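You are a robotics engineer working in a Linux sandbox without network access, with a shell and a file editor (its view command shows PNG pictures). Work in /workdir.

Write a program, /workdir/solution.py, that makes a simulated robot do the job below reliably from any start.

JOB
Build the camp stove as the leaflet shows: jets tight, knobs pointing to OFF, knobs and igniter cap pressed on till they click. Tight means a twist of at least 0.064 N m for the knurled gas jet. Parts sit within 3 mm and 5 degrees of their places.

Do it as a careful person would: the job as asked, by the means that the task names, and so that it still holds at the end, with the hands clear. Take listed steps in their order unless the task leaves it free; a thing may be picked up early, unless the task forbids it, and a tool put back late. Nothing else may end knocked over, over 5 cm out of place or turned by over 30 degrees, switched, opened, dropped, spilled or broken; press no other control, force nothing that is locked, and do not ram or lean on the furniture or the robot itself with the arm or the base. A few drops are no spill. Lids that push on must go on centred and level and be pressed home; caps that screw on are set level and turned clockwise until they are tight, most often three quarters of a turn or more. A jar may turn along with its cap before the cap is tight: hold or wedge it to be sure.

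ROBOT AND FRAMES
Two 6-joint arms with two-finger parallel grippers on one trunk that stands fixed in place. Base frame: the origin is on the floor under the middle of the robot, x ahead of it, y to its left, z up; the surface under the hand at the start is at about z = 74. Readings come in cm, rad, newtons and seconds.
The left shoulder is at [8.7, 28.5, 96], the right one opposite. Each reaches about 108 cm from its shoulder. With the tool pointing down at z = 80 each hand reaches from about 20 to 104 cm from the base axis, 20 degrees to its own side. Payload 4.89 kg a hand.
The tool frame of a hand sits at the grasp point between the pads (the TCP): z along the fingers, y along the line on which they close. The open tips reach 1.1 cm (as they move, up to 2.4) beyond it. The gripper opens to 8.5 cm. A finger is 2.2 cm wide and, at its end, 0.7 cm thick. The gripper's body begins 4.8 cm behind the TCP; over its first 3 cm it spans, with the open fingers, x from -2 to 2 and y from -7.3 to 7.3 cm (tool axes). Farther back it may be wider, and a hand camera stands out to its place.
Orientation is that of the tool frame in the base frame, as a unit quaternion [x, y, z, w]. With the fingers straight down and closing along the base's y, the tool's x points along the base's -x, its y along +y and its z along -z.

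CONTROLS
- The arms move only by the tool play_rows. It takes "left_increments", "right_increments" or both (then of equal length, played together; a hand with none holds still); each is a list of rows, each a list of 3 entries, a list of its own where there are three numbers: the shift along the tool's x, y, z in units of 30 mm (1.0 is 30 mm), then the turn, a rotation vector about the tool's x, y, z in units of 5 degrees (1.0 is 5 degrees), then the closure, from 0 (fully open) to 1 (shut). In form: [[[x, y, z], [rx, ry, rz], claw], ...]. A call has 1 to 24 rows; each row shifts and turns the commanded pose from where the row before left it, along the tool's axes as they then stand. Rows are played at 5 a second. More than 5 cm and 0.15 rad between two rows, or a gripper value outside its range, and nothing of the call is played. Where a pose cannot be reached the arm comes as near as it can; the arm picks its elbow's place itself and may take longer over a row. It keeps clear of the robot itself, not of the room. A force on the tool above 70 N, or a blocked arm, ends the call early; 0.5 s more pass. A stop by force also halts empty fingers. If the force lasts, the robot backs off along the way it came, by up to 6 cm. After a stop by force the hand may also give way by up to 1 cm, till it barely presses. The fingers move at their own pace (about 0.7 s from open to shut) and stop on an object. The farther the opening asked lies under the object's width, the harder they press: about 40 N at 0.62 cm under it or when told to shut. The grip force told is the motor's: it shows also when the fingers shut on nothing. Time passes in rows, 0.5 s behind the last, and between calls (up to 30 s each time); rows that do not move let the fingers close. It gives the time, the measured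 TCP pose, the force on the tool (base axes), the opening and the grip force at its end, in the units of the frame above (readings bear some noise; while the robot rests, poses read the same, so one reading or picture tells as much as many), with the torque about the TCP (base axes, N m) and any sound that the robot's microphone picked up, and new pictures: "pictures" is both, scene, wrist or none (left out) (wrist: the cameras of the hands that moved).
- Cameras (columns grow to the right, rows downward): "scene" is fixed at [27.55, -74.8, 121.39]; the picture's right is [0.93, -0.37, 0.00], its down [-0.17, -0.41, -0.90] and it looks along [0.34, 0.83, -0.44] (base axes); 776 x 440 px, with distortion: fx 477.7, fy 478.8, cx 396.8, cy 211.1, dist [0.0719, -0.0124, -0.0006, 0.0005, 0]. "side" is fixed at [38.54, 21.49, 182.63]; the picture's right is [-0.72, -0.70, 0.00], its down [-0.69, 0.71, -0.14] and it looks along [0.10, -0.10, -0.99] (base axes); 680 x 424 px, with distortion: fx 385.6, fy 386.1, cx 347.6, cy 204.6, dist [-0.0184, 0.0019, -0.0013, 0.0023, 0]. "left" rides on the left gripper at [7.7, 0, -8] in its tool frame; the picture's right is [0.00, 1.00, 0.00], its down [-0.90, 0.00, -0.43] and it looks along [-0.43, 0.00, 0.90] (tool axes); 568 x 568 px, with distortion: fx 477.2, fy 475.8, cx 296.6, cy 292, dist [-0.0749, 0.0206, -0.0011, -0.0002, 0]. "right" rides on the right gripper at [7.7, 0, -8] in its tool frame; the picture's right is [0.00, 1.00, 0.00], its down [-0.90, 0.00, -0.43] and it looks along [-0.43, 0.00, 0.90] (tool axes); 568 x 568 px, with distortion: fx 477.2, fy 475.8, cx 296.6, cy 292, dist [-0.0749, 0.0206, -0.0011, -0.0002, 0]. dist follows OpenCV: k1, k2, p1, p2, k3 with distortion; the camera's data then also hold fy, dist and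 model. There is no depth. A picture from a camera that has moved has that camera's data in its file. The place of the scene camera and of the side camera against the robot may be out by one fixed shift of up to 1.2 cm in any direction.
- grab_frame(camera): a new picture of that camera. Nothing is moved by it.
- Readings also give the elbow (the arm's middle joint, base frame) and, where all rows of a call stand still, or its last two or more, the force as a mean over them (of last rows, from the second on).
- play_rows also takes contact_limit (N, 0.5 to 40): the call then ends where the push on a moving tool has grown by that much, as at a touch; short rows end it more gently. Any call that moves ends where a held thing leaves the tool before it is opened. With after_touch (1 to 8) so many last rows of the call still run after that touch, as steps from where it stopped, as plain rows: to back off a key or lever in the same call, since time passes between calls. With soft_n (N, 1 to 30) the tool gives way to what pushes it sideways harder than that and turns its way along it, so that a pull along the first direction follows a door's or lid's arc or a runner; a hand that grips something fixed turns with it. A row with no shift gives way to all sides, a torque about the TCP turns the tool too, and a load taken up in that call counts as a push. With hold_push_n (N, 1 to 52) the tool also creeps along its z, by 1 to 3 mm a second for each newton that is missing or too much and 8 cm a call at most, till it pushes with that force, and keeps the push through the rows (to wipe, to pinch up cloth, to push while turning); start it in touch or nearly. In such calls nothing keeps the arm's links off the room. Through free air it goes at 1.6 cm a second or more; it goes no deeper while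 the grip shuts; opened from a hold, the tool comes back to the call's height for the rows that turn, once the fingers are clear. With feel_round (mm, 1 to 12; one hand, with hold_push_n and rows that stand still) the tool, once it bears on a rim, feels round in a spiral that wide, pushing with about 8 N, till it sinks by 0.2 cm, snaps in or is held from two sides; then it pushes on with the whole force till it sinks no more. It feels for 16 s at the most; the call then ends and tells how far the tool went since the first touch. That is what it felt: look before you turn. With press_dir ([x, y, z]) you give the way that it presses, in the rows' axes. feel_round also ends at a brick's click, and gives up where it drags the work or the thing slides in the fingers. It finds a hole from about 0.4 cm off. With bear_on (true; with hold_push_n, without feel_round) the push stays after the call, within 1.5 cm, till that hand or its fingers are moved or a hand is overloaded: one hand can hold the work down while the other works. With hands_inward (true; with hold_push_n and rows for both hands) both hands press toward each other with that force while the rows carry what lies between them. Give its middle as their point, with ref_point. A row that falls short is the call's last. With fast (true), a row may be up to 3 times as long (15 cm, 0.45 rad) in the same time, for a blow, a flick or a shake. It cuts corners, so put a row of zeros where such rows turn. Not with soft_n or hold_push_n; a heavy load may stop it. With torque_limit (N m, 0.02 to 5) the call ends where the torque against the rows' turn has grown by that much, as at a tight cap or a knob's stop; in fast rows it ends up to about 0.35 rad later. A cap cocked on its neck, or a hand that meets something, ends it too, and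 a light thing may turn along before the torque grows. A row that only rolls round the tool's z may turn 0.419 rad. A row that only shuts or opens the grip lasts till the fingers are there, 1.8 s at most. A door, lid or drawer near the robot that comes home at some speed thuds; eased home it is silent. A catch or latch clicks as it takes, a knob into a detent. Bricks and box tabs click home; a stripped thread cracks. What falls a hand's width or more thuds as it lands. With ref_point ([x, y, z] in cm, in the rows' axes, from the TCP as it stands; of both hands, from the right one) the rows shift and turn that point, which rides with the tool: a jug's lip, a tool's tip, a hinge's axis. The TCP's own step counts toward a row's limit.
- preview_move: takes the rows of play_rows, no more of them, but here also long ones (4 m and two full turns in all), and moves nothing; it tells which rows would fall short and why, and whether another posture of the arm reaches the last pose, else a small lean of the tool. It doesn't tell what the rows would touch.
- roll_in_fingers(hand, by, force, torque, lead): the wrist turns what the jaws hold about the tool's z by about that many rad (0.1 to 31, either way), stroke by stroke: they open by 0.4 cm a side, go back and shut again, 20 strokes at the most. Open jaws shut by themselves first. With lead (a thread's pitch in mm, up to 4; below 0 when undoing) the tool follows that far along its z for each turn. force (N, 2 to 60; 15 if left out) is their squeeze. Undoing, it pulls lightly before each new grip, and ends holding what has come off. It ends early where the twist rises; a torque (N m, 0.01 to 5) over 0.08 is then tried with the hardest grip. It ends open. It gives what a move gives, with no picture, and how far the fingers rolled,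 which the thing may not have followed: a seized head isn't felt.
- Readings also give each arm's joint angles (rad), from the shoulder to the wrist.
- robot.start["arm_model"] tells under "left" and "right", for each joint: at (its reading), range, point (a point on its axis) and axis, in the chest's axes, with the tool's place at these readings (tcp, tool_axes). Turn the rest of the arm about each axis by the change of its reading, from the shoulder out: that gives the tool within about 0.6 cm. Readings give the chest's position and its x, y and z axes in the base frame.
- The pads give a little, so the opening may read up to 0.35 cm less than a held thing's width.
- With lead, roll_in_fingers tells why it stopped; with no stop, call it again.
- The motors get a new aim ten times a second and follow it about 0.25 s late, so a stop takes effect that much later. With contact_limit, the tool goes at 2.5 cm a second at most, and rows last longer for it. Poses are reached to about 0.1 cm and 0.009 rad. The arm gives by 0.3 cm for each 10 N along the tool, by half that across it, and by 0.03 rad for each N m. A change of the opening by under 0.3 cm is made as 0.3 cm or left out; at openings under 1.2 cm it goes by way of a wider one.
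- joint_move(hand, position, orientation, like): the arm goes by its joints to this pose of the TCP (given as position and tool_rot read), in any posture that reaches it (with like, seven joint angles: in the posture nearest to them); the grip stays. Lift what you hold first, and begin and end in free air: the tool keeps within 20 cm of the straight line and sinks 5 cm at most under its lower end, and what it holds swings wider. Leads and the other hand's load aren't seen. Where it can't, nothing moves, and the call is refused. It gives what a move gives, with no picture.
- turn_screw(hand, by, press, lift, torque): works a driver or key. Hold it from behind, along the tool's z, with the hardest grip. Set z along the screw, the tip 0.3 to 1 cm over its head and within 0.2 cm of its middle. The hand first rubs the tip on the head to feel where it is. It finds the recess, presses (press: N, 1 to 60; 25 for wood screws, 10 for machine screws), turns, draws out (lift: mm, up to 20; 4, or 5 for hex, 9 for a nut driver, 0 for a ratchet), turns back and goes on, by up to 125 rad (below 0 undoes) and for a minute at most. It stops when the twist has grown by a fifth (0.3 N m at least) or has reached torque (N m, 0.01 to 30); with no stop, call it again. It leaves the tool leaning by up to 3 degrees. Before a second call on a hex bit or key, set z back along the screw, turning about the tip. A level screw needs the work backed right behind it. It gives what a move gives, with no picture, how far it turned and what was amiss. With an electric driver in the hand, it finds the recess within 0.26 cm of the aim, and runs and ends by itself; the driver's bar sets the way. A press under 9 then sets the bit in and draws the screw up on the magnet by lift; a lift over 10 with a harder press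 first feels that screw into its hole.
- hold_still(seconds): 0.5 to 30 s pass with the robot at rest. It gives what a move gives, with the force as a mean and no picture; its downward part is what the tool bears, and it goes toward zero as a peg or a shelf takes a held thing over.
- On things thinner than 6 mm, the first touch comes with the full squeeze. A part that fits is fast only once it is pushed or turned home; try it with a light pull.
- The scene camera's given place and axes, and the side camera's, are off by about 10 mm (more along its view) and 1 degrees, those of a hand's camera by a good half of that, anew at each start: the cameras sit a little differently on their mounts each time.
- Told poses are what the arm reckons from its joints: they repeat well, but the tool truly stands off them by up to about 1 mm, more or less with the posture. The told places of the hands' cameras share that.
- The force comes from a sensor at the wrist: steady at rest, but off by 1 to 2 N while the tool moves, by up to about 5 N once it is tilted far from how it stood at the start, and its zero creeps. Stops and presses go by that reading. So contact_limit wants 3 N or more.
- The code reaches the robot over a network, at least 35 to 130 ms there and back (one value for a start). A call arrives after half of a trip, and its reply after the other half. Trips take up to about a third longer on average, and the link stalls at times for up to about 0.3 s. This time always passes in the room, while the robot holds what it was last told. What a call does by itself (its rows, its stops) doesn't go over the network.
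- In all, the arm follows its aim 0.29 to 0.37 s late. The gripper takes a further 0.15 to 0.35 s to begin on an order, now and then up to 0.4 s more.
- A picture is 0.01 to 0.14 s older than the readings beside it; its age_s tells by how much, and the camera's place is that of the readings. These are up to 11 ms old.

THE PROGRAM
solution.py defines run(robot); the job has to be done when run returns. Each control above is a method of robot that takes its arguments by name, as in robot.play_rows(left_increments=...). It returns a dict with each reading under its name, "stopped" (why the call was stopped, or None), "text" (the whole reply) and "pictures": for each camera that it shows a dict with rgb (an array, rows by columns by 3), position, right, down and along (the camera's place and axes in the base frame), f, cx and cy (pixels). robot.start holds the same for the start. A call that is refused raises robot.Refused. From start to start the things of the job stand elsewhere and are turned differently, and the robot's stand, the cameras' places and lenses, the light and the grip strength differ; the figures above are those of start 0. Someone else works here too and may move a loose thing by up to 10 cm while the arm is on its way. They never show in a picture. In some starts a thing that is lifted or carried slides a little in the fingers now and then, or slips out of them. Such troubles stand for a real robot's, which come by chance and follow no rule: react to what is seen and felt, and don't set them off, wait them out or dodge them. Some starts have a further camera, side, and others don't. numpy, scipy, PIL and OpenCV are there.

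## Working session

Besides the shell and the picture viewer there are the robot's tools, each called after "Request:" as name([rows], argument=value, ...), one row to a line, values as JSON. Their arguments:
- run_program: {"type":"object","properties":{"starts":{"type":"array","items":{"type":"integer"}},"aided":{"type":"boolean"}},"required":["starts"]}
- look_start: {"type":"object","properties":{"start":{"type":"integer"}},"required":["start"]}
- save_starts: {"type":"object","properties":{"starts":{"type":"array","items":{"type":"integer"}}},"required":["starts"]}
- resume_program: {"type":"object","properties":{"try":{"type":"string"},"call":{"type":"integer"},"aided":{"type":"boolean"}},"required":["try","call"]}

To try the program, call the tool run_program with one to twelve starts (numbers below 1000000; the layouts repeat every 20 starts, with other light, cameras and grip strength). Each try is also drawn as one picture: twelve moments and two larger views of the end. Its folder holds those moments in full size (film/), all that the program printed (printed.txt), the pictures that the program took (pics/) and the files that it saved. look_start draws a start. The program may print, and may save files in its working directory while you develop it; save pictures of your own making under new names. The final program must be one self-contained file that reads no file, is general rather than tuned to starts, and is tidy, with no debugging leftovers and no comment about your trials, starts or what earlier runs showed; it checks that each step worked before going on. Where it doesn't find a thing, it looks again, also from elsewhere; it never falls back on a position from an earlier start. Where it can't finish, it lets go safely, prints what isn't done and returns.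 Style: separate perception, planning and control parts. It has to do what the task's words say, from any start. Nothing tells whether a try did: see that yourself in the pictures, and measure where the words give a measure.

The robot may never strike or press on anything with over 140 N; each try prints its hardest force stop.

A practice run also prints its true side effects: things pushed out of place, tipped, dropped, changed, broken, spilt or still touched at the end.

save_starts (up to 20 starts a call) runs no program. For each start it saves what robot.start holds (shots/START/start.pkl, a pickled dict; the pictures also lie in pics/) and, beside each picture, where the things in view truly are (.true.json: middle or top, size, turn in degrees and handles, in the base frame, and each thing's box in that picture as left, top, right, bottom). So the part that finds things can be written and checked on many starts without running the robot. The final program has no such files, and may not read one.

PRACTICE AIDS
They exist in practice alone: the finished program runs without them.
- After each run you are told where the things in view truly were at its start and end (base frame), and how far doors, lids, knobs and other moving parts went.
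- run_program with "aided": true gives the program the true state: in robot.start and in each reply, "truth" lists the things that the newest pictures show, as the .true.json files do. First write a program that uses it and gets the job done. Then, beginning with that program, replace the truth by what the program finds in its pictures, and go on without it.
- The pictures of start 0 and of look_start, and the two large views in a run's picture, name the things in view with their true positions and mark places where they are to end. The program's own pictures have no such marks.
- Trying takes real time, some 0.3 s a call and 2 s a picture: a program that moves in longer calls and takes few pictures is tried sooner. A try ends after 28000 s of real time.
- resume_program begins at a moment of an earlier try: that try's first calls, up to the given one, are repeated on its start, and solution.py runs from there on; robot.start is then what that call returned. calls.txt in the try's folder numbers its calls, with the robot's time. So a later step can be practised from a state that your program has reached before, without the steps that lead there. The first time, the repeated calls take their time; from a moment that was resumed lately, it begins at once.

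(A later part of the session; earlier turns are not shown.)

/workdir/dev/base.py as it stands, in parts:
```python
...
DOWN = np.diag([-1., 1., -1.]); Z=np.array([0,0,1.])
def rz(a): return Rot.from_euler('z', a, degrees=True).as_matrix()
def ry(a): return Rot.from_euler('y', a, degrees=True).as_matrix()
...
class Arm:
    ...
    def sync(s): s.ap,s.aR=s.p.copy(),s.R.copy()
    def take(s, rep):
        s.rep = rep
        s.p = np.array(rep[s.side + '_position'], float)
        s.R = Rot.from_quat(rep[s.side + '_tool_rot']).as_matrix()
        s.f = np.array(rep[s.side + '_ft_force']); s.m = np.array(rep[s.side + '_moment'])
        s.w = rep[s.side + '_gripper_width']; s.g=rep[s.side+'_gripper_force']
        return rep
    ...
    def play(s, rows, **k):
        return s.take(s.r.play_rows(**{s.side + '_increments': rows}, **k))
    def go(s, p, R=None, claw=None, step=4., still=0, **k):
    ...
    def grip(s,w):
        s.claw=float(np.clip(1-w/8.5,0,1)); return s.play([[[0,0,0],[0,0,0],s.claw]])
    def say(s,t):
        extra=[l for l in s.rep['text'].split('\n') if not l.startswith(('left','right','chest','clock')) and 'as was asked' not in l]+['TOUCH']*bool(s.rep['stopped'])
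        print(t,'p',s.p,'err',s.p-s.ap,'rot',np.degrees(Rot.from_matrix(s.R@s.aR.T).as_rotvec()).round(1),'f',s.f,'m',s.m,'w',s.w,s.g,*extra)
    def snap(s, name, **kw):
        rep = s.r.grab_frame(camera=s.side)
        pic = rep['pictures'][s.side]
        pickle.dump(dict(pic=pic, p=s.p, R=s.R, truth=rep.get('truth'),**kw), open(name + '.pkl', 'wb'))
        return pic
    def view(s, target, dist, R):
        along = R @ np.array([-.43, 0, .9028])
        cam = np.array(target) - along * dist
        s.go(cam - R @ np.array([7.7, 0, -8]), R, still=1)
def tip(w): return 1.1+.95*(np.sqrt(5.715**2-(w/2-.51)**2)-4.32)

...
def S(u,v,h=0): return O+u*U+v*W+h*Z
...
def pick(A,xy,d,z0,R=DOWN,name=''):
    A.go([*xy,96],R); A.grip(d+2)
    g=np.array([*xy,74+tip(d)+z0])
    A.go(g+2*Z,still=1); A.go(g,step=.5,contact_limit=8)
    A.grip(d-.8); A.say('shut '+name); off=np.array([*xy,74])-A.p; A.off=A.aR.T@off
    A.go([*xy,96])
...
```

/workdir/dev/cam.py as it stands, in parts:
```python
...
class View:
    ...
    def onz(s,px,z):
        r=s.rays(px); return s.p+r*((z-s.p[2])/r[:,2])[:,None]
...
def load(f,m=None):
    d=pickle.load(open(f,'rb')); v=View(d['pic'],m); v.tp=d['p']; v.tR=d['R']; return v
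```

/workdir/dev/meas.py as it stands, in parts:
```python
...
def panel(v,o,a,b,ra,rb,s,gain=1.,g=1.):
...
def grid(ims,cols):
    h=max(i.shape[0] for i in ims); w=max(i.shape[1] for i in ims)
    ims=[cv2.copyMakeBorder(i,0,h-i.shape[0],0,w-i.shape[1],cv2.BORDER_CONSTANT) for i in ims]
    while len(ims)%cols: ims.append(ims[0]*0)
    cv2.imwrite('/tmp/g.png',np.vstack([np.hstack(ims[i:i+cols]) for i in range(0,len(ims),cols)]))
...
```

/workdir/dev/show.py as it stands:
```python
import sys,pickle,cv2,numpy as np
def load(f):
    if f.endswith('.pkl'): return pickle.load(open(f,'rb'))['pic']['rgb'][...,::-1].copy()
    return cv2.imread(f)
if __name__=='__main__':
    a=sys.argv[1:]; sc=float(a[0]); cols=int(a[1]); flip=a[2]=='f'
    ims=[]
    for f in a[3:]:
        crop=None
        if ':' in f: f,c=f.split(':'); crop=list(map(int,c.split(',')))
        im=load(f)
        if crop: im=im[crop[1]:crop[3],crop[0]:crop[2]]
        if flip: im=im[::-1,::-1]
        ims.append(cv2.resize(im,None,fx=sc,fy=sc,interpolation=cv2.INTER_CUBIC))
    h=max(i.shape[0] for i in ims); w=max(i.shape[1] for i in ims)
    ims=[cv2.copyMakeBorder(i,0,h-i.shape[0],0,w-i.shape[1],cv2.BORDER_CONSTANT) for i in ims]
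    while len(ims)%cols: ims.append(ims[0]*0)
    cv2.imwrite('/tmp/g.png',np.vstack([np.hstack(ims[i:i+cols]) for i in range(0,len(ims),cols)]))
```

View /tmp/g.png

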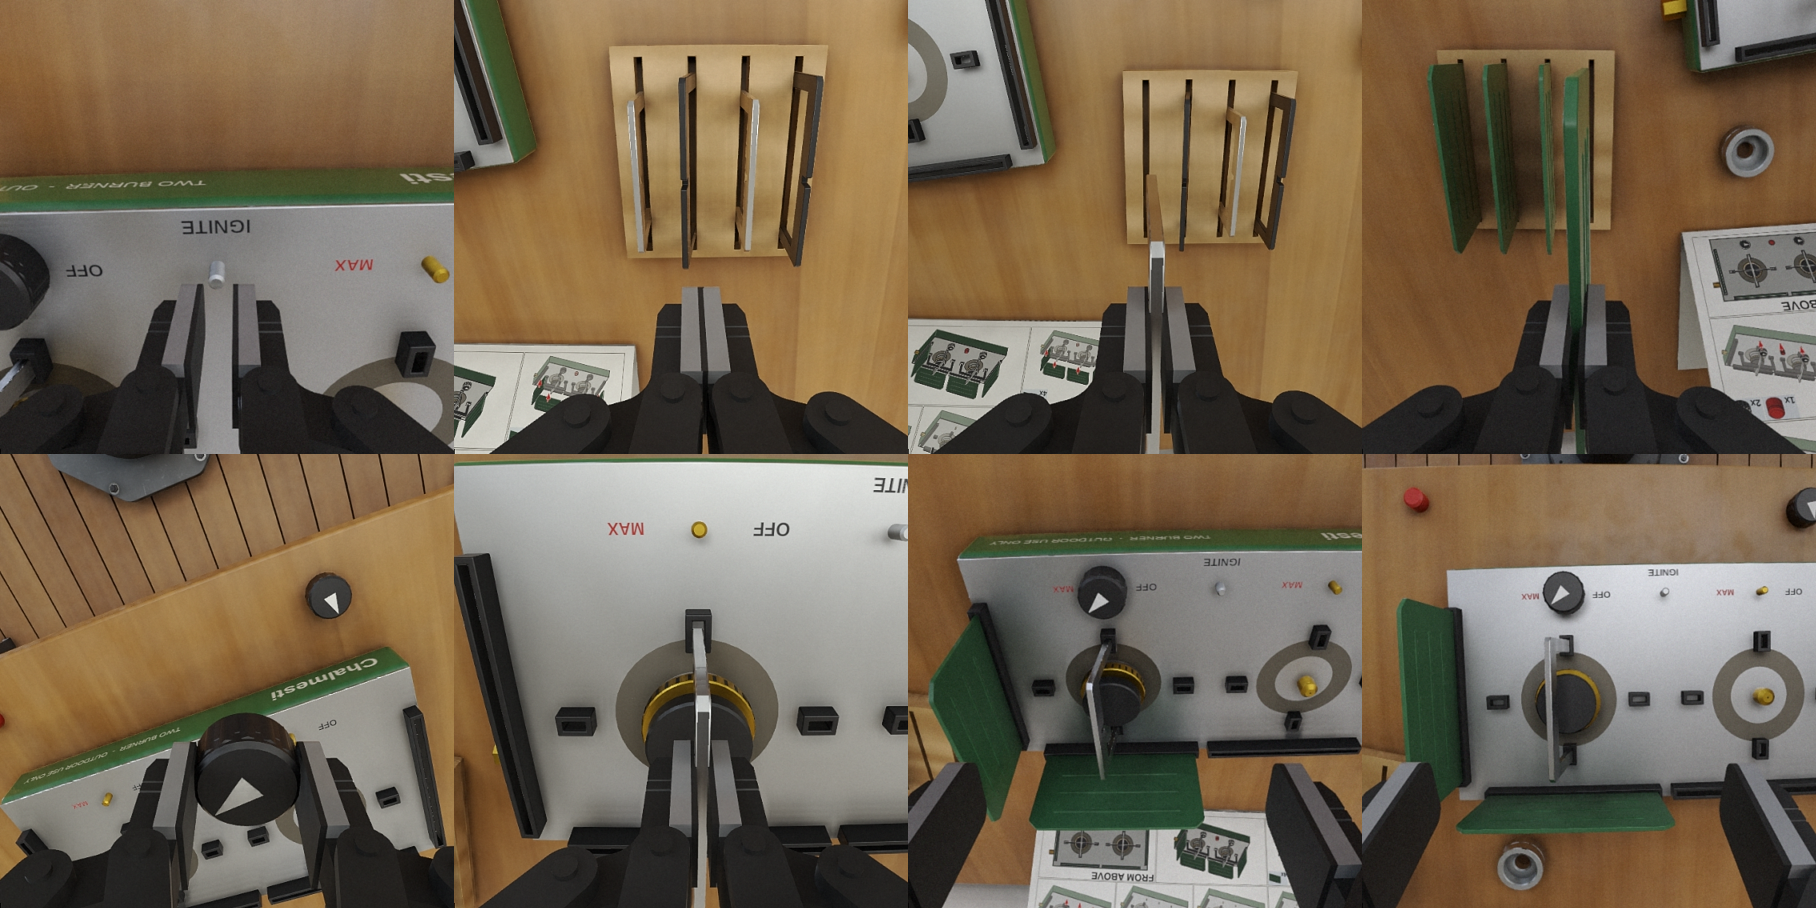

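```bash
cd /workdir
cat > /tmp/a.py <<'E'
import sys; sys.path.insert(0,'/workdir/dev')
from meas import *
D7='/workdir/runs/007_start0/'
v=load(D7+'end1.pkl',M['r']); print(v.onz([(68,57)],75),v.p)
k=load(D7+'knob_over.pkl',M['l']); s2=load(D7+'shield2_over.pkl',M['r'])
grid([panel(v,O+9.5*Z,U,W,(-1,19),(-8,12),30,1.5,1),panel(v,O+6.4*Z,U,W,(-1,19),(-8,12),30,1.5,1),cv2.resize(k.rgb[...,::-1],(600,600))],3)
E
python3 /tmp/a.py; grep -i -c 'click\|sound' runs/007_start0/printed.txt
```

```text
[[ 39.68512253 -18.26523438  75.        ]] [ 53.94166259  -1.51182931 110.41433448]
0
```

View /tmp/g.png

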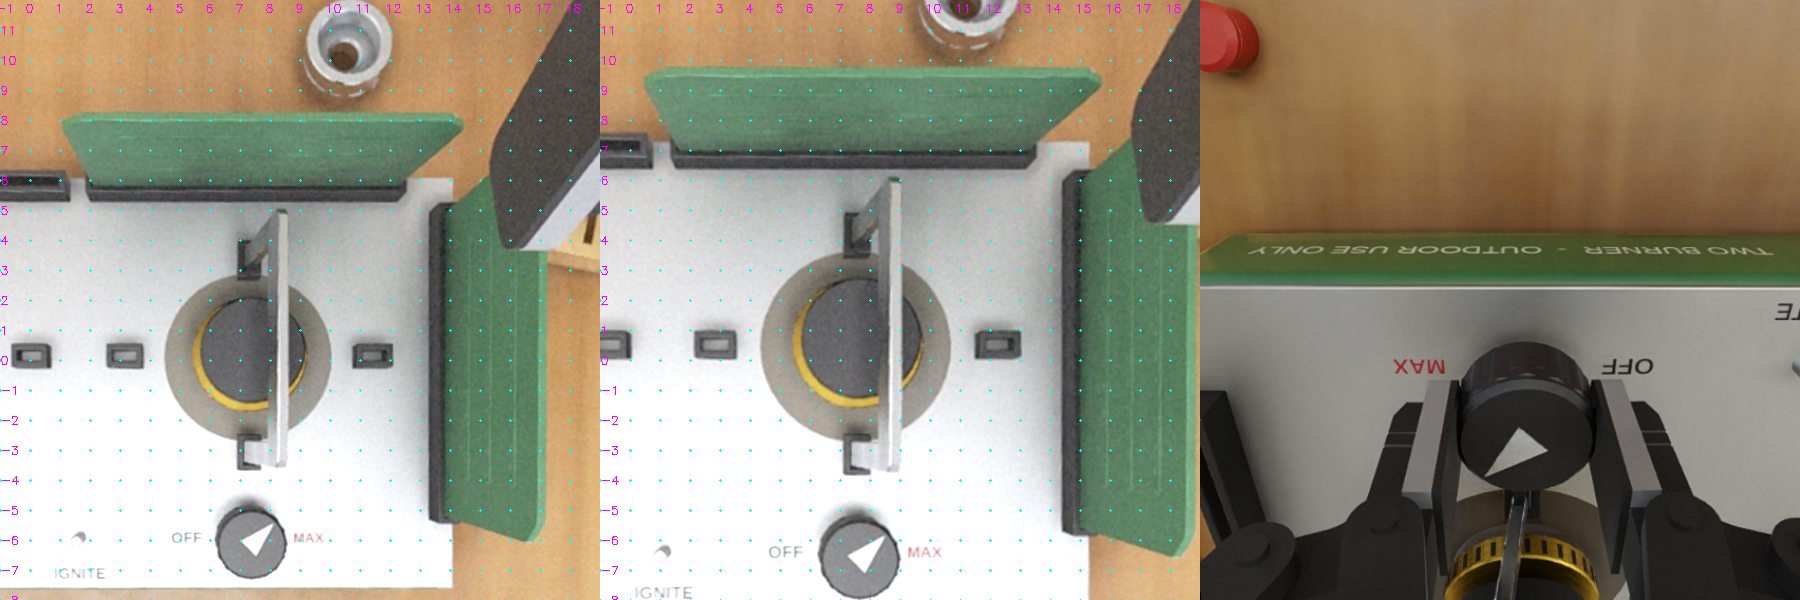

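```bash
cd /workdir; cat dev/base.py > solution.py; cat >> solution.py <<'E'
def d(a): return rz(a)[:,0]
def plate(A,xy,yaw,h,t,depth,along=0):
  for k in range(3):
    R=rz(yaw)@DOWN; foot=np.array([*xy,74.5]); g=foot+(h-depth+tip(t))*Z+along*d(yaw)
    A.go([g[0],g[1],96],R); A.grip(2.2); A.go(g+(depth+.8)*Z,still=1); A.go(g,step=.5,contact_limit=6)
    A.grip(0); A.off=A.aR.T@(foot-A.p); A.off[1]=0
    A.go([g[0],g[1],100],still=1)
    if A.w>.15: break
def down(A,seat,R,gap,name):
    t=seat-R@A.off
    A.go([t[0],t[1],max(A.ap[2],t[2]+8)],R); A.go(t+(gap+1.5)*Z,still=1); A.go(t+(gap+.4)*Z-(A.p-A.ap)*[1,1,0],still=2)
    A.go(A.ap-(gap+.7)*Z,step=.15,contact_limit=4); A.say('touch '+name); print('   height',(A.p+A.R@A.off-seat))
def press(A,n):
    for k in range(n):
        A.go(A.ap-.2*Z,still=2); A.say('press'); 
        ks=set(A.rep)-K
        if ks or 'click' in A.rep['text']: print(ks,A.rep['text'])
def run(robot):
    global K
    t0=time.time()
    L, R = Arm(robot, 'left'), Arm(robot, 'right')
    R.go([50,-40,105],DOWN)
    pick(L,(39.29,10.95),3.2,.5,R=rz(-65.2)@DOWN,name='knob'); down(L,S(-8,-7.4),rz(91.4)@DOWN,1.05,'knob'); K=set(L.rep)|{'left_mean force'}; print(K)
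    L.grip(4.6); L.go(L.ap+3*Z); L.grip(.8); L.snap('knob_set'); L.go(S(-8,-7.4,1.8+2.42-.3),step=.15,contact_limit=4); L.say('top'); press(L,9); L.go(L.ap+4*Z); L.go(S(-8,-7.4,1.8+2.42-.3),step=.15,contact_limit=4); L.say('top'); L.go(L.ap+15*Z); L.go([50,40,105],DOWN)
    pick(R,(40.92,-13.16),1.8,.4,name='cap'); down(R,S(0,-7.4),DOWN,1.05,'cap')
    R.grip(3.2); R.go(R.ap+3*Z); R.grip(0); R.go(S(0,-7.4,1.4+2.4-.3),step=.15,contact_limit=4); R.say('top'); press(R,8); R.go(R.ap+4*Z); R.go(S(0,-7.4,1.4+2.4-.3),step=.15,contact_limit=4); R.say('top'); R.go(R.ap+15*Z)
    for i,(xy,seat,yaw) in enumerate([((71.6,-22.7),S(7.8,9.1),91.4),((71.0,-26.3),S(17.1,.8),1.4)]):
        plate(R,(np.array([*xy,0])-.28*d(80.5))[:2],-9.5,9.5,.3,2.4); down(R,seat,rz(yaw)@DOWN,1.4,'shield')
        for k in range(2):
            if k: R.go(R.ap-5*Z); R.grip(0); R.say('regrip')
            R.grip(2.2); R.say('open'); R.go(R.ap+5*Z,still=3); R.snap('sh%d%d'%(i,k))
        R.go(R.ap+10*Z)
    R.go([50,-40,105],DOWN)
    plate(L,(67.7,33.9),-5.2,6.4,.4,1.6); L.snap('long_own'); down(L,S(-8,1.2),rz(-88.6)@DOWN,1.,'long')
    L.grip(2.2); L.go(L.ap+5*Z,still=3); L.snap('long_set'); L.go(L.ap+10*Z)
    plate(L,(67.35,30.3),-5.2,6.4,.4,1.6,along=-1.9); down(L,S(-8,1.2),rz(1.4)@DOWN,1.,'short')
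    L.grip(2.2); L.go(L.ap+5*Z,still=3); L.snap('short_set'); L.go(L.ap+10*Z)
    L.grip(8.5); L.view(S(0,2,2),38,ry(20)@DOWN); L.snap('end1')
    print(time.time()-t0)
E
```

```text
(no output)
```

Request:
run_program(starts=[0])

```text
start 0: the program ran to its end; ended at 195 s after 125 calls; force stops 0; side effects: none; picture: runs/008_start0/film.png
truly, at the start (base frame, cm): stove case middle [56.3, 3.1, 77.1], turned -89.0 degrees; wind shield middle [71.6, -22.7, 79.2], turned -10.0 degrees; wind shield middle [71.0, -26.3, 79.2], turned -10.0 degrees; wind shield middle [70.3, -29.8, 79.2], turned -10.0 degrees; wind shield middle [69.7, -33.4, 79.2], turned -10.0 degrees; long pot bar middle [68.3, 41.1, 77.7], turned -5.0 degrees; short pot bar middle [68.0, 37.5, 77.7], turned -5.0 degrees; burner cup middle [58.2, 52.2, 75.2], turned 85.0 degrees; flame ring middle [51.2, 41.4, 74.7], turned -26.0 degrees; burner cover middle [41.6, 41.8, 74.7], turned 158.0 degrees; long pot bar middle [67.7, 33.9, 77.7], turned -5.0 degrees; short pot bar middle [67.4, 30.3, 77.7], turned -5.0 degrees; burner cup middle [75.0, -8.8, 75.2], turned 162.0 degrees; flame ring middle [48.0, -25.5, 74.7], turned 8.0 degrees; burner cover middle [53.1, -35.6, 74.7], turned 3.0 degrees; knurled gas jet middle [73.9, 20.9, 74.7], turned -122.0 degrees
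truly, at the end (base frame, cm): stove case middle [56.3, 3.1, 77.1], turned -89.0 degrees; wind shield middle [65.2, -3.6, 83.5], turned 91.0 degrees; wind shield middle [57.6, -13.5, 83.5], turned 1.0 degrees; wind shield middle [70.4, -29.7, 79.2], turned -10.0 degrees; wind shield middle [69.7, -33.3, 79.2], turned -10.0 degrees; long pot bar middle [68.3, 41.1, 77.7], turned -5.0 degrees; short pot bar middle [68.0, 37.5, 77.7], turned -5.0 degrees; burner cup middle [58.2, 52.2, 75.2], turned 85.0 degrees; flame ring middle [51.2, 41.4, 74.7], turned -26.0 degrees; burner cover middle [41.6, 41.8, 74.7], turned 158.0 degrees; long pot bar middle [57.4, 12.0, 82.0], turned -89.0 degrees; short pot bar middle [57.4, 12.1, 82.8], turned 2.0 degrees; burner cup middle [75.0, -8.8, 75.2], turned 162.0 degrees; flame ring middle [48.0, -25.5, 74.7], turned 8.0 degrees; burner cover middle [53.1, -35.6, 74.7], turned 3.0 degrees; knurled gas jet middle [73.9, 20.9, 74.7], turned -122.0 degrees
out the tool's z of", 'right_mean force'} clock: 82.8
left_position: [49.93, 40.03, 104.98]
left_tool_rot: [0.0, 1.0, 0.0, 0.001]
left_ft_force: [0.1, -0.3, 0.1]
left_mean force: [0.1, -0.37, 0.09]
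left_moment: [0.03, 0.02, 0.0]
left_gripper_width: 0.83
left_gripper_force: 0.1
left_joint angles: [-0.265, -0.148, 0.0, 1.948, 1.803, 1.571, -0.264]
left_elbow: [0.11, 39.72, 138.02]
right_position: [49.0, 3.92, 82.76]
right_tool_rot: [0.0, 1.0, 0.001, 0.001]
right_ft_force: [-7.1, -5.7, 35.1]
right_mean force: [-7.05, -5.64, 34.77]
right_moment: [-0.27, 0.24, 0.01]
right_gripper_width: 0.0
right_gripper_force: 30.5
right_joint angles: [0.604, 0.538, 0.0, 1.744, 2.283, 1.571, 0.604]
right_elbow: [23.52, -29.11, 132.49]
right joints allow a turn about the tool's z of: [2.443, -3.665]
chest position: [-0.06, -0.01, 96.0]
chest axes: [[1.0, 0.0, 0.0007], [0.0, 1.0, 0.0002], [-0.0007, -0.0002, 1.0]]
top p [48.98  3.93 82.8 ] err [ 0.059  0.135 -0.   ] rot [0. 0. 0.] f [0.2 0.3 0. ] m [-0.08  0.    0.  ] w 0.0 29.5 TOUCH
touch shield p [65.63 -3.58 88.23] err [ 0.071  0.149 -0.   ] rot [ 0.1 -0.1  0.1] f [ 0.6 -0.7  0.8] m [0.09 0.12 0.02] w 0.29 35.4 TOUCH
   height [ 0.039 -0.017 -0.015]
open p [65.62 -3.57 88.23] err [ 0.061  0.159 -0.   ] rot [ 0.1 -0.1  0.1] f [ 0.7 -0.4  0.1] m [0.05 0.1  0.  ] w 2.21 0.0
regrip p [65.59 -3.57 88.2 ] err [ 0.031  0.159 -0.03 ] rot [ 0.1 -0.1  0.1] f [ 0.5 -0.5  0.4] m [0.05 0.07 0.01] w 0.29 35.0
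open p [65.59 -3.57 88.2 ] err [ 0.031  0.159 -0.03 ] rot [ 0.1 -0.1  0.1] f [ 0.8 -0.6  0. ] m [0.06 0.12 0.01] w 2.21 0.1
touch shield p [ 57.5  -13.14  89.64] err [ 0.029  0.11  -0.   ] rot [-0.1 -0.1  0.1] f [-0.1 -0.5  0.4] m [0.06 0.04 0.02] w 0.29 35.2 TOUCH
   height [-0.031 -0.059  1.405]
open p [ 57.5  -13.14  89.64] err [ 0.029  0.11  -0.   ] rot [-0.1 -0.1  0.1] f [-0.7 -0.9  0.7] m [ 0.12 -0.1   0.01] w 2.21 0.1
regrip p [ 57.54 -13.12  89.63] err [ 0.069  0.13  -0.01 ] rot [-0.1 -0.   0.1] f [-0.3  0.1  0. ] m [ 0.02 -0.08 -0.01] w 0.29 35.2
open p [ 57.54 -13.13  89.63] err [ 0.069  0.12  -0.01 ] rot [-0.1 -0.   0.1] f [ 0.  -0.4  0.1] m [ 0.06  0.01 -0.03] w 2.21 0.0
touch long p [57.35 11.9  87.14] err [ 0.062  0.03  -0.   ] rot [ 0.   0.  -0.3] f [-0.7 -0.1  0.8] m [ 0.11 -0.07  0.03] w 0.4 36.3 TOUCH
   height [ 0.026 -0.025  1.105]
touch short p [55.48 12.02 86.77] err [ 0.113  0.067 -0.   ] rot [0.  0.  0.1] f [-0.5 -0.1  0.7] m [ 0.02 -0.09  0.03] w 0.4 36.4 TOUCH
   height [0.021 0.067 0.735]
227.40481066703796
```

```bash
cd /workdir/runs/008*; cut -c1-220 printed.txt | head -70;  python3 ../../dev/show.py 0.7 4 n knob_set.pkl sh00.pkl sh01.pkl sh10.pkl sh11.pkl long_set.pkl short_set.pkl end1.pkl
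```

```text
shut knob p [39.25 10.92 76.92] err [-0.04  -0.03   0.094] rot [-0.1  0.2 -0.1] f [-0.5  0.1  0.4] m [-0.01 -0.07  0.01] w 3.2 39.2
STOP stopped in row 11 (left hand): the held thing left the tool; the commanded pose is now the measured one
touch knob p [48.78 11.8  81.39] err [ 0.003  0.013 -0.065] rot [-0.   0.  -0.2] f [ 0.  -0.4  0.5] m [0.06 0.02 0.02] w 2.4 0.1
   height [ 0.034  0.061 -0.365]
{'pictures', 'left_ft_force', 'right_gripper_width', 'right_gripper_force', 'left_joint angles', 'left_gripper_force', 'left_tool_rot', "left joints allow a turn about the tool's z of", 'right_joint angles', 'text', 'lef
top p [48.75 11.79 82.68] err [ 0.025 -0.002 -0.075] rot [-0.   0.  -0.2] f [-0.1 -0.6 -0.1] m [0.08 0.   0.01] w 0.83 0.1
press p [48.75 11.77 82.6 ] err [ 0.025 -0.022  0.045] rot [-0.   0.  -0.2] f [ 0.  -0.2  0. ] m [0.03 0.01 0.02] w 0.83 0.0
{'right_mean force'} clock: 29.5
left_position: [48.75, 11.77, 82.6]
left_tool_rot: [-0.052, 0.999, 0.001, -0.001]
left_ft_force: [0.0, -0.2, 0.0]
left_mean force: [-0.16, -0.36, -0.09]
left_moment: [0.03, 0.01, 0.02]
left_gripper_width: 0.83
left_gripper_force: 0.0
left_joint angles: [0.356, 0.347, 0.0, 2.063, 2.409, 1.573, 0.461]
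left_elbow: [19.3, 36.3, 136.0]
right_position: [50.0, -39.93, 104.99]
right_tool_rot: [0.0, 1.0, 0.0, 0.0]
right_ft_force: [0.0, -0.8, 0.1]
right_mean force: [-0.11, -0.81, -0.15]
right_moment: [0.13, -0.01, -0.01]
right_gripper_width: 8.51
right_gripper_force: 0.1
right_joint angles: [-0.262, -0.147, 0.0, 1.944, 1.798, 1.571, -0.264]
right_elbow: [0.21, -39.71, 138.0]
left joints allow a turn about the tool's z of: [3.491, -2.443]
chest position: [-0.01, 0.0, 96.0]
chest axes: [[1.0, 0.0, 0.0], [0.0, 1.0, 0.0], [0.0, 0.0, 1.0]]
press p [48.77 11.78 82.37] err [ 0.045 -0.012  0.015] rot [-0.   0.  -0.2] f [ 0.1  0.  -0.2] m [-0.01  0.04  0.01] w 0.83 0.1
{'right_mean force'} clock: 30.7
left_position: [48.77, 11.78, 82.37]
left_tool_rot: [-0.052, 0.999, 0.001, -0.001]
left_ft_force: [0.1, 0.0, -0.2]
left_mean force: [0.07, 0.05, -0.16]
left_moment: [-0.01, 0.04, 0.01]
left_gripper_width: 0.83
left_gripper_force: 0.1
left_joint angles: [0.358, 0.351, 0.0, 2.063, 2.414, 1.573, 0.461]
left_elbow: [19.48, 36.2, 135.91]
right_position: [50.0, -39.93, 104.99]
right_tool_rot: [0.0, 1.0, 0.0, 0.0]
right_ft_force: [-0.4, -0.9, -0.4]
right_mean force: [-0.09, -0.76, -0.14]
right_moment: [0.13, -0.05, -0.02]
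right_gripper_width: 8.51
right_gripper_force: 0.1
right_joint angles: [-0.262, -0.147, 0.0, 1.944, 1.798, 1.571, -0.264]
right_elbow: [0.21, -39.71, 138.0]
left joints allow a turn about the tool's z of: [3.491, -2.443]
chest position: [-0.01, 0.0, 96.0]
chest axes: [[1.0, 0.0, 0.0], [0.0, 1.0, 0.0], [0.0, 0.0, 1.0]]
press p [48.77 11.79 82.16] err [ 0.045 -0.002  0.005] rot [-0.   0.  -0.2] f [-0.2 -0.4  0. ] m [ 0.06 -0.02  0.01] w 0.83 0.1
{'right_mean force'} clock: 32.0
left_position: [48.77, 11.79, 82.16]
left_tool_rot: [-0.052, 0.999, 0.001, -0.001]
left_ft_force: [-0.2, -0.4, 0.0]
left_mean force: [-0.19, -0.35, -0.13]
left_moment: [0.06, -0.02, 0.01]
left_gripper_width: 0.83
left_gripper_force: 0.1
left_joint angles: [0.358, 0.356, 0.0, 2.065, 2.419, 1.573, 0.461]
left_elbow: [19.59, 36.22, 135.8]
right_position: [50.0, -39.93, 104.99]
right_tool_rot: [0.0, 1.0, 0.0, 0.0]
right_ft_force: [0.1, -0.9, 0.0]
right_mean force: [-0.1, -0.81, -0.17]
right_moment: [0.15, 0.0, -0.02]
right_gripper_width: 8.51
right_gripper_force: 0.1
```

```bash
cd /workdir/runs/008*; grep -v '^left\|^right\|^chest\|^{' printed.txt | cut -c1-170 | sed -n '15,32p'; grep -i -n 'click\|sound\|thud' printed.txt | head; python3 ../../dev/show.py 0.7 4 n knob_set.pkl sh00.pkl sh01.pkl sh10.pkl sh11.pkl long_set.pkl short_set.pkl end1.pkl
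```

```text
top p [48.76 11.79 82.68] err [ 0.035 -0.002 -0.075] rot [-0.   0.  -0.2] f [-0.1 -0.6  0.3] m [ 0.08 -0.01  0.02] w 0.83 0.1
shut cap p [ 40.99 -13.05  76.9 ] err [0.07  0.11  0.087] rot [0. 0. 0.] f [-0.1 -0.3  0.3] m [ 0.05 -0.04  0.01] w 1.76 30.6
touch cap p [49.    3.87 82.61] err [ 0.04   0.062 -0.   ] rot [0. 0. 0.] f [ 0.6 -0.7 -0.1] m [ 0.1  -0.05 -0.01] w 1.76 30.8 TOUCH
   height [ 0.01  -0.034  0.875]
top p [48.96  3.93 82.91] err [ 0.033  0.133 -0.001] rot [0. 0. 0.] f [0.3 0.6 1.1] m [-0.1   0.06  0.01] w 0.0 29.7 TOUCH
press p [48.98  3.95 82.89] err [0.053 0.153 0.179] rot [ 0.1 -0.1  0. ] f [-0.2  0.4  4.4] m [-0.1   0.01  0.01] w 0.0 29.7
press p [49.    3.97 82.86] err [0.073 0.173 0.349] rot [ 0.1 -0.1  0. ] f [-0.6 -0.3  9. ] m [-0.09  0.05  0.01] w 0.0 30.1
press p [49.01  3.95 82.85] err [0.083 0.153 0.539] rot [ 0.2 -0.2  0. ] f [-0.5  0.5 13.1] m [-0.13  0.12  0.01] w 0.0 30.1
press p [48.99  3.92 82.78] err [0.063 0.123 0.669] rot [ 0.1 -0.1  0. ] f [-3.  -1.9 16.5] m [-0.21  0.09  0.01] w 0.0 30.0 heard: snap
heard: snap
press p [49.    3.92 82.77] err [0.073 0.123 0.859] rot [ 0.1 -0.1  0. ] f [-4.  -3.1 21.5] m [-0.22  0.13  0.01] w 0.0 29.2
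press p [49.    3.92 82.77] err [0.073 0.123 1.059] rot [ 0.1 -0.1  0. ] f [-5.5 -4.2 25.8] m [-0.2   0.12  0.  ] w 0.0 29.7
press p [49.    3.92 82.77] err [0.073 0.123 1.259] rot [ 0.1 -0.1  0. ] f [-6.3 -4.9 30.3] m [-0.24  0.17  0.01] w 0.0 29.6
press p [49.    3.92 82.76] err [0.073 0.123 1.449] rot [ 0.1 -0.1  0. ] f [-7.1 -5.7 35.1] m [-0.27  0.24  0.01] w 0.0 30.5
top p [48.98  3.93 82.8 ] err [ 0.059  0.135 -0.   ] rot [0. 0. 0.] f [0.2 0.3 0. ] m [-0.08  0.    0.  ] w 0.0 29.5 TOUCH
touch shield p [65.63 -3.58 88.23] err [ 0.071  0.149 -0.   ] rot [ 0.1 -0.1  0.1] f [ 0.6 -0.7  0.8] m [0.09 0.12 0.02] w 0.29 35.4 TOUCH
   height [ 0.039 -0.017 -0.015]
open p [65.62 -3.57 88.23] err [ 0.061  0.159 -0.   ] rot [ 0.1 -0.1  0.1] f [ 0.7 -0.4  0.1] m [0.05 0.1  0.  ] w 2.21 0.0
```

View /tmp/g.png

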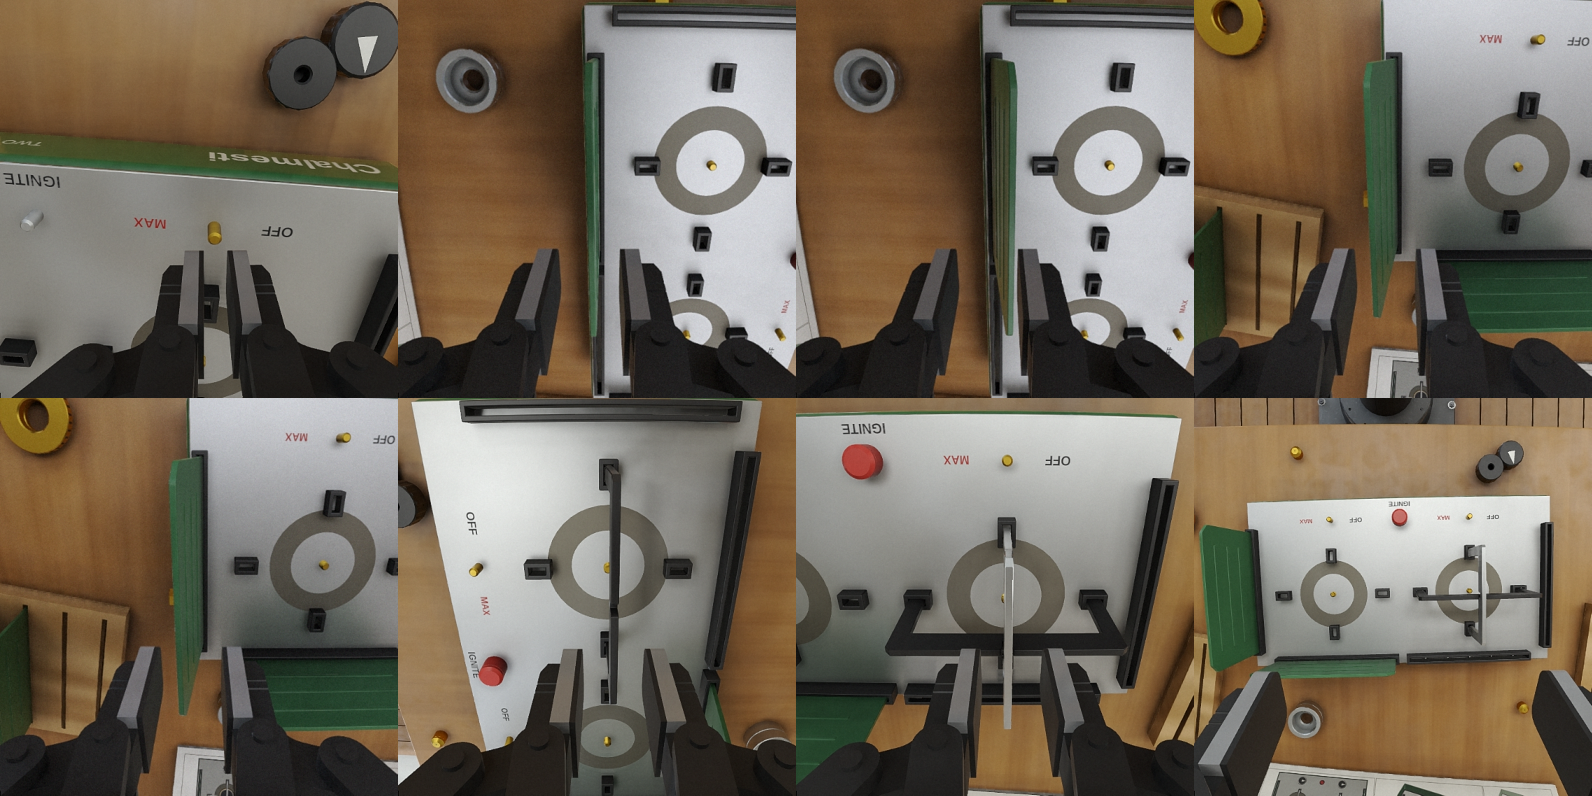

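```bash
cd /workdir
cat dev/base.py > solution.py; cat >> solution.py <<'E'
import sys; sys.path.insert(0,'/workdir/dev')
import cam
X=np.load('/workdir/dev/cal0.npy'); M={'left':X[7:13],'right':X[13:19]}
def d(a): return rz(a)[:,0]
def plate(A,xy,yaw,h,t,depth,along=0):
  for k in range(3):
    R=rz(yaw)@DOWN; foot=np.array([*xy,74.5]); g=foot+(h-depth+tip(t))*Z+along*d(yaw)
    A.go([g[0],g[1],96],R); A.grip(2.2); A.go(g+(depth+.8)*Z,still=1); A.go(g,step=.5,contact_limit=6)
    A.grip(0); A.off=A.aR.T@(foot-A.p); A.off[1]=0
    A.go([g[0],g[1],g[2]+8],still=1)
    if A.w>.15: break
def down(A,seat,R,gap,name,err):
    t=seat-R@A.off+err
    A.go([t[0],t[1],max(A.ap[2],t[2]+8)],R); A.go(t+(gap+1.5)*Z,still=1); A.go(t+(gap+.4)*Z-(A.p-A.ap)*[1,1,0],still=2)
    A.go(A.ap-(gap+.7)*Z,step=.15,contact_limit=4); A.say('touch '+name); print('   height',(A.p+A.R@A.off-seat))
    t0=A.rep['clock']
    A.play([[[0,0,0],[0,0,0],A.claw]]*2,hold_push_n=8,feel_round=3); A.sync(); A.say('feel'); print('   height',(A.p+A.R@A.off-seat),A.rep['clock']-t0)
    A.go(A.ap+.5*Z,still=1); A.say('up')
    return t-err
def trials(A,t,R,name):
    for i,mode in enumerate(['plain','twist','stage','push','twist+stage']*3):
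        A.go(t+.4*Z,R,still=1); A.go(t-.3*Z-(A.p-A.ap)*[1,1,0],step=.15,contact_limit=3); m0=A.m[2]
        if 'twist' in mode: A.go(A.ap,rz(1.)@R,still=1)
        if 'push' in mode: A.go(A.ap-.2*Z,still=1)
        A.say(mode); m=A.m[2]-m0
        if 'stage' in mode: A.grip(.8); print('   w',A.w)
        A.grip(2.6); A.take(A.r.hold_still(seconds=1)); A.snap('%s%02d'%(name,i),mode=mode,m=m)
        A.go(A.ap,R); A.grip(0)
def run(robot):
    t0=time.time()
    L, R = Arm(robot, 'left'), Arm(robot, 'right')
    plate(R,(np.array([71.6,-22.7,0])-.28*d(80.5))[:2],-9.5,9.5,.3,2.4)
    if R.w>.15:
        R.go([56,-13,100],DOWN); L.view(R.ap+[-5,0,-8],17,rz(90)@ry(-60)@rz(180)@DOWN) if 0 else None
        t=down(R,S(17.1,.8),rz(1.4)@DOWN,1.4,'shield',U*.15); trials(R,t,rz(1.4)@DOWN,'sh'); R.grip(2.4); R.go(R.ap+15*Z)
    R.go([50,-40,105],DOWN)
    plate(L,(67.7,33.9),-5.2,6.4,.4,1.6)
    t=down(L,S(-8,1.2),rz(-88.6)@DOWN,1.,'long',U*.15); trials(L,t,rz(-88.6)@DOWN,'lg')
    print(time.time()-t0)
E
```

```text
(no output)
```

Request:
run_program(starts=[0])

```text
start 0: the program ran to its end; ended at 323 s after 268 calls; force stops 0; side effects: st long1 is still touched; picture: runs/009_start0/film.png
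truly, at the start (base frame, cm): stove case middle [56.3, 3.1, 77.1], turned -89.0 degrees; wind shield middle [71.6, -22.7, 79.2], turned -10.0 degrees; wind shield middle [71.0, -26.3, 79.2], turned -10.0 degrees; wind shield middle [70.3, -29.8, 79.2], turned -10.0 degrees; wind shield middle [69.7, -33.4, 79.2], turned -10.0 degrees; long pot bar middle [68.3, 41.1, 77.7], turned -5.0 degrees; short pot bar middle [68.0, 37.5, 77.7], turned -5.0 degrees; burner cup middle [58.2, 52.2, 75.2], turned 85.0 degrees; flame ring middle [51.2, 41.4, 74.7], turned -26.0 degrees; burner cover middle [41.6, 41.8, 74.7], turned 158.0 degrees; long pot bar middle [67.7, 33.9, 77.7], turned -5.0 degrees; short pot bar middle [67.4, 30.3, 77.7], turned -5.0 degrees; burner cup middle [75.0, -8.8, 75.2], turned 162.0 degrees; flame ring middle [48.0, -25.5, 74.7], turned 8.0 degrees; burner cover middle [53.1, -35.6, 74.7], turned 3.0 degrees; knurled gas jet middle [73.9, 20.9, 74.7], turned -122.0 degrees
truly, at the end (base frame, cm): stove case middle [56.3, 3.1, 77.1], turned -89.0 degrees; wind shield middle [57.5, -12.6, 83.5], turned 1.0 degrees; wind shield middle [71.0, -26.3, 79.2], turned -10.0 degrees; wind shield middle [70.3, -29.8, 79.2], turned -10.0 degrees; wind shield middle [69.7, -33.4, 79.2], turned -10.0 degrees; long pot bar middle [68.3, 41.1, 77.7], turned -5.0 degrees; short pot bar middle [68.0, 37.5, 77.7], turned -5.0 degrees; burner cup middle [58.2, 52.2, 75.2], turned 85.0 degrees; flame ring middle [51.2, 41.4, 74.7], turned -26.0 degrees; burner cover middle [41.6, 41.8, 74.7], turned 158.0 degrees; long pot bar middle [57.3, 12.1, 82.0], turned -88.0 degrees; short pot bar middle [67.4, 30.3, 77.7], turned -5.0 degrees; burner cup middle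 [75.0, -8.8, 75.2], turned 162.0 degrees; flame ring middle [48.0, -25.5, 74.7], turned 8.0 degrees; burner cover middle [53.1, -35.6, 74.7], turned 3.0 degrees; knurled gas jet middle [73.9, 20.9, 74.7], turned -122.0 degrees
023 -0.185  0.965]
feel p [57.3  11.92 86.06] err [0. 0. 0.] rot [0. 0. 0.] f [-0.1 -0.9 -0.1] m [ 0.13 -0.01  0.02] w 0.4 36.5 the left tool went since the first touch: [-0.02, 0.13, -1.0] stopped in row 2 (left hand): it sank and bears again, or is held from two sides; the commanded pose is now the measured one TOUCH
   height [-0.054 -0.003 -0.025] 3.5
up p [57.31 11.94 86.51] err [ 0.01  0.02 -0.05] rot [0. 0. 0.] f [ 0.1 -0.1 -1.6] m [0.   0.01 0.01] w 0.4 36.5
plain p [57.34 12.02 86.1 ] err [ 0.022  0.055 -0.005] rot [ 0.   0.  -0.3] f [-1.  -0.5 -0.1] m [ 0.09 -0.05  0.05] w 0.4 37.0 TOUCH
twist p [57.31 12.03 86.11] err [-0.003  0.059 -0.005] rot [-0.   0.2 -0.5] f [-1.  -0.2 -0.3] m [ 0.01  0.04 -0.1 ] w 0.4 36.8
stage p [57.37 12.   86.1 ] err [ 0.084  0.003 -0.008] rot [-0.   0.2  0.1] f [-0.7 -0.4  1.2] m [0.13 0.03 0.04] w 0.4 37.1 TOUCH
   w 0.8
push p [57.4  11.99 86.09] err [ 0.109 -0.007  0.191] rot [-0.   0.2  0.1] f [-1.5  0.3  5. ] m [0.11 0.02 0.02] w 0.4 36.4
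twist+stage p [57.36 11.96 86.1 ] err [ 0.058 -0.037 -0.005] rot [-0.2  0.3 -0.3] f [-1.6  0.   0.1] m [ 0.02  0.03 -0.15] w 0.4 36.7
   w 0.8
plain p [57.39 12.04 86.13] err [ 0.077  0.033 -0.001] rot [-0.1  0.2 -0.2] f [-0.6  0.3  0.8] m [-0.14 -0.01  0.  ] w 0.4 37.1 TOUCH
twist p [57.35 12.01 86.14] err [ 0.031  0.018 -0.   ] rot [-0.2  0.1 -0.3] f [-3.4 -1.  -0.1] m [-0.09  0.05 -0.15] w 0.4 36.7
stage p [57.33 12.   86.13] err [ 0.017  0.013 -0.001] rot [ 0.2  0.  -0.3] f [-0.6  0.1  0. ] m [-0.09  0.03  0.04] w 0.4 37.2 TOUCH
   w 0.8
push p [57.37 11.97 86.12] err [ 0.076 -0.017  0.184] rot [ 0.2  0.  -0.3] f [-1.   0.1  4.7] m [0.18 0.13 0.08] w 0.4 36.8
twist+stage p [57.32 12.02 86.13] err [ 0.026  0.033 -0.005] rot [ 0.2  0.1 -0.3] f [-1.6  0.   0. ] m [-0.01 -0.01 -0.16] w 0.4 36.6
   w 0.8
plain p [57.38 12.04 86.15] err [ 0.08   0.075 -0.012] rot [ 0.2  0.2 -0.1] f [-1.5  0.2  1.2] m [-0.18 -0.03  0.11] w 0.4 36.8 TOUCH
twist p [57.31 12.04 86.13] err [ 0.002  0.058 -0.003] rot [ 0.1 -0.1 -0.5] f [-1.3  0.  -0.1] m [ 0.    0.07 -0.12] w 0.4 36.9
stage p [57.38 12.05 86.15] err [ 0.075  0.072 -0.008] rot [ 0.  -0.2  0.1] f [-0.6 -0.7 -0.9] m [ 0.05 -0.02  0.01] w 0.4 36.5 TOUCH
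   w 0.8
push p [57.37 12.02 86.15] err [0.061 0.042 0.195] rot [-0.1 -0.1 -0. ] f [-1.   0.2  4.3] m [0.13 0.08 0.02] w 0.4 37.3
twist+stage p [57.33 11.99 86.16] err [ 0.02   0.016 -0.004] rot [-0.1  0.1 -0.1] f [-1.1  0.  -0.4] m [ 0.    0.08 -0.19] w 0.4 37.0
   w 0.8
478.78716945648193
```

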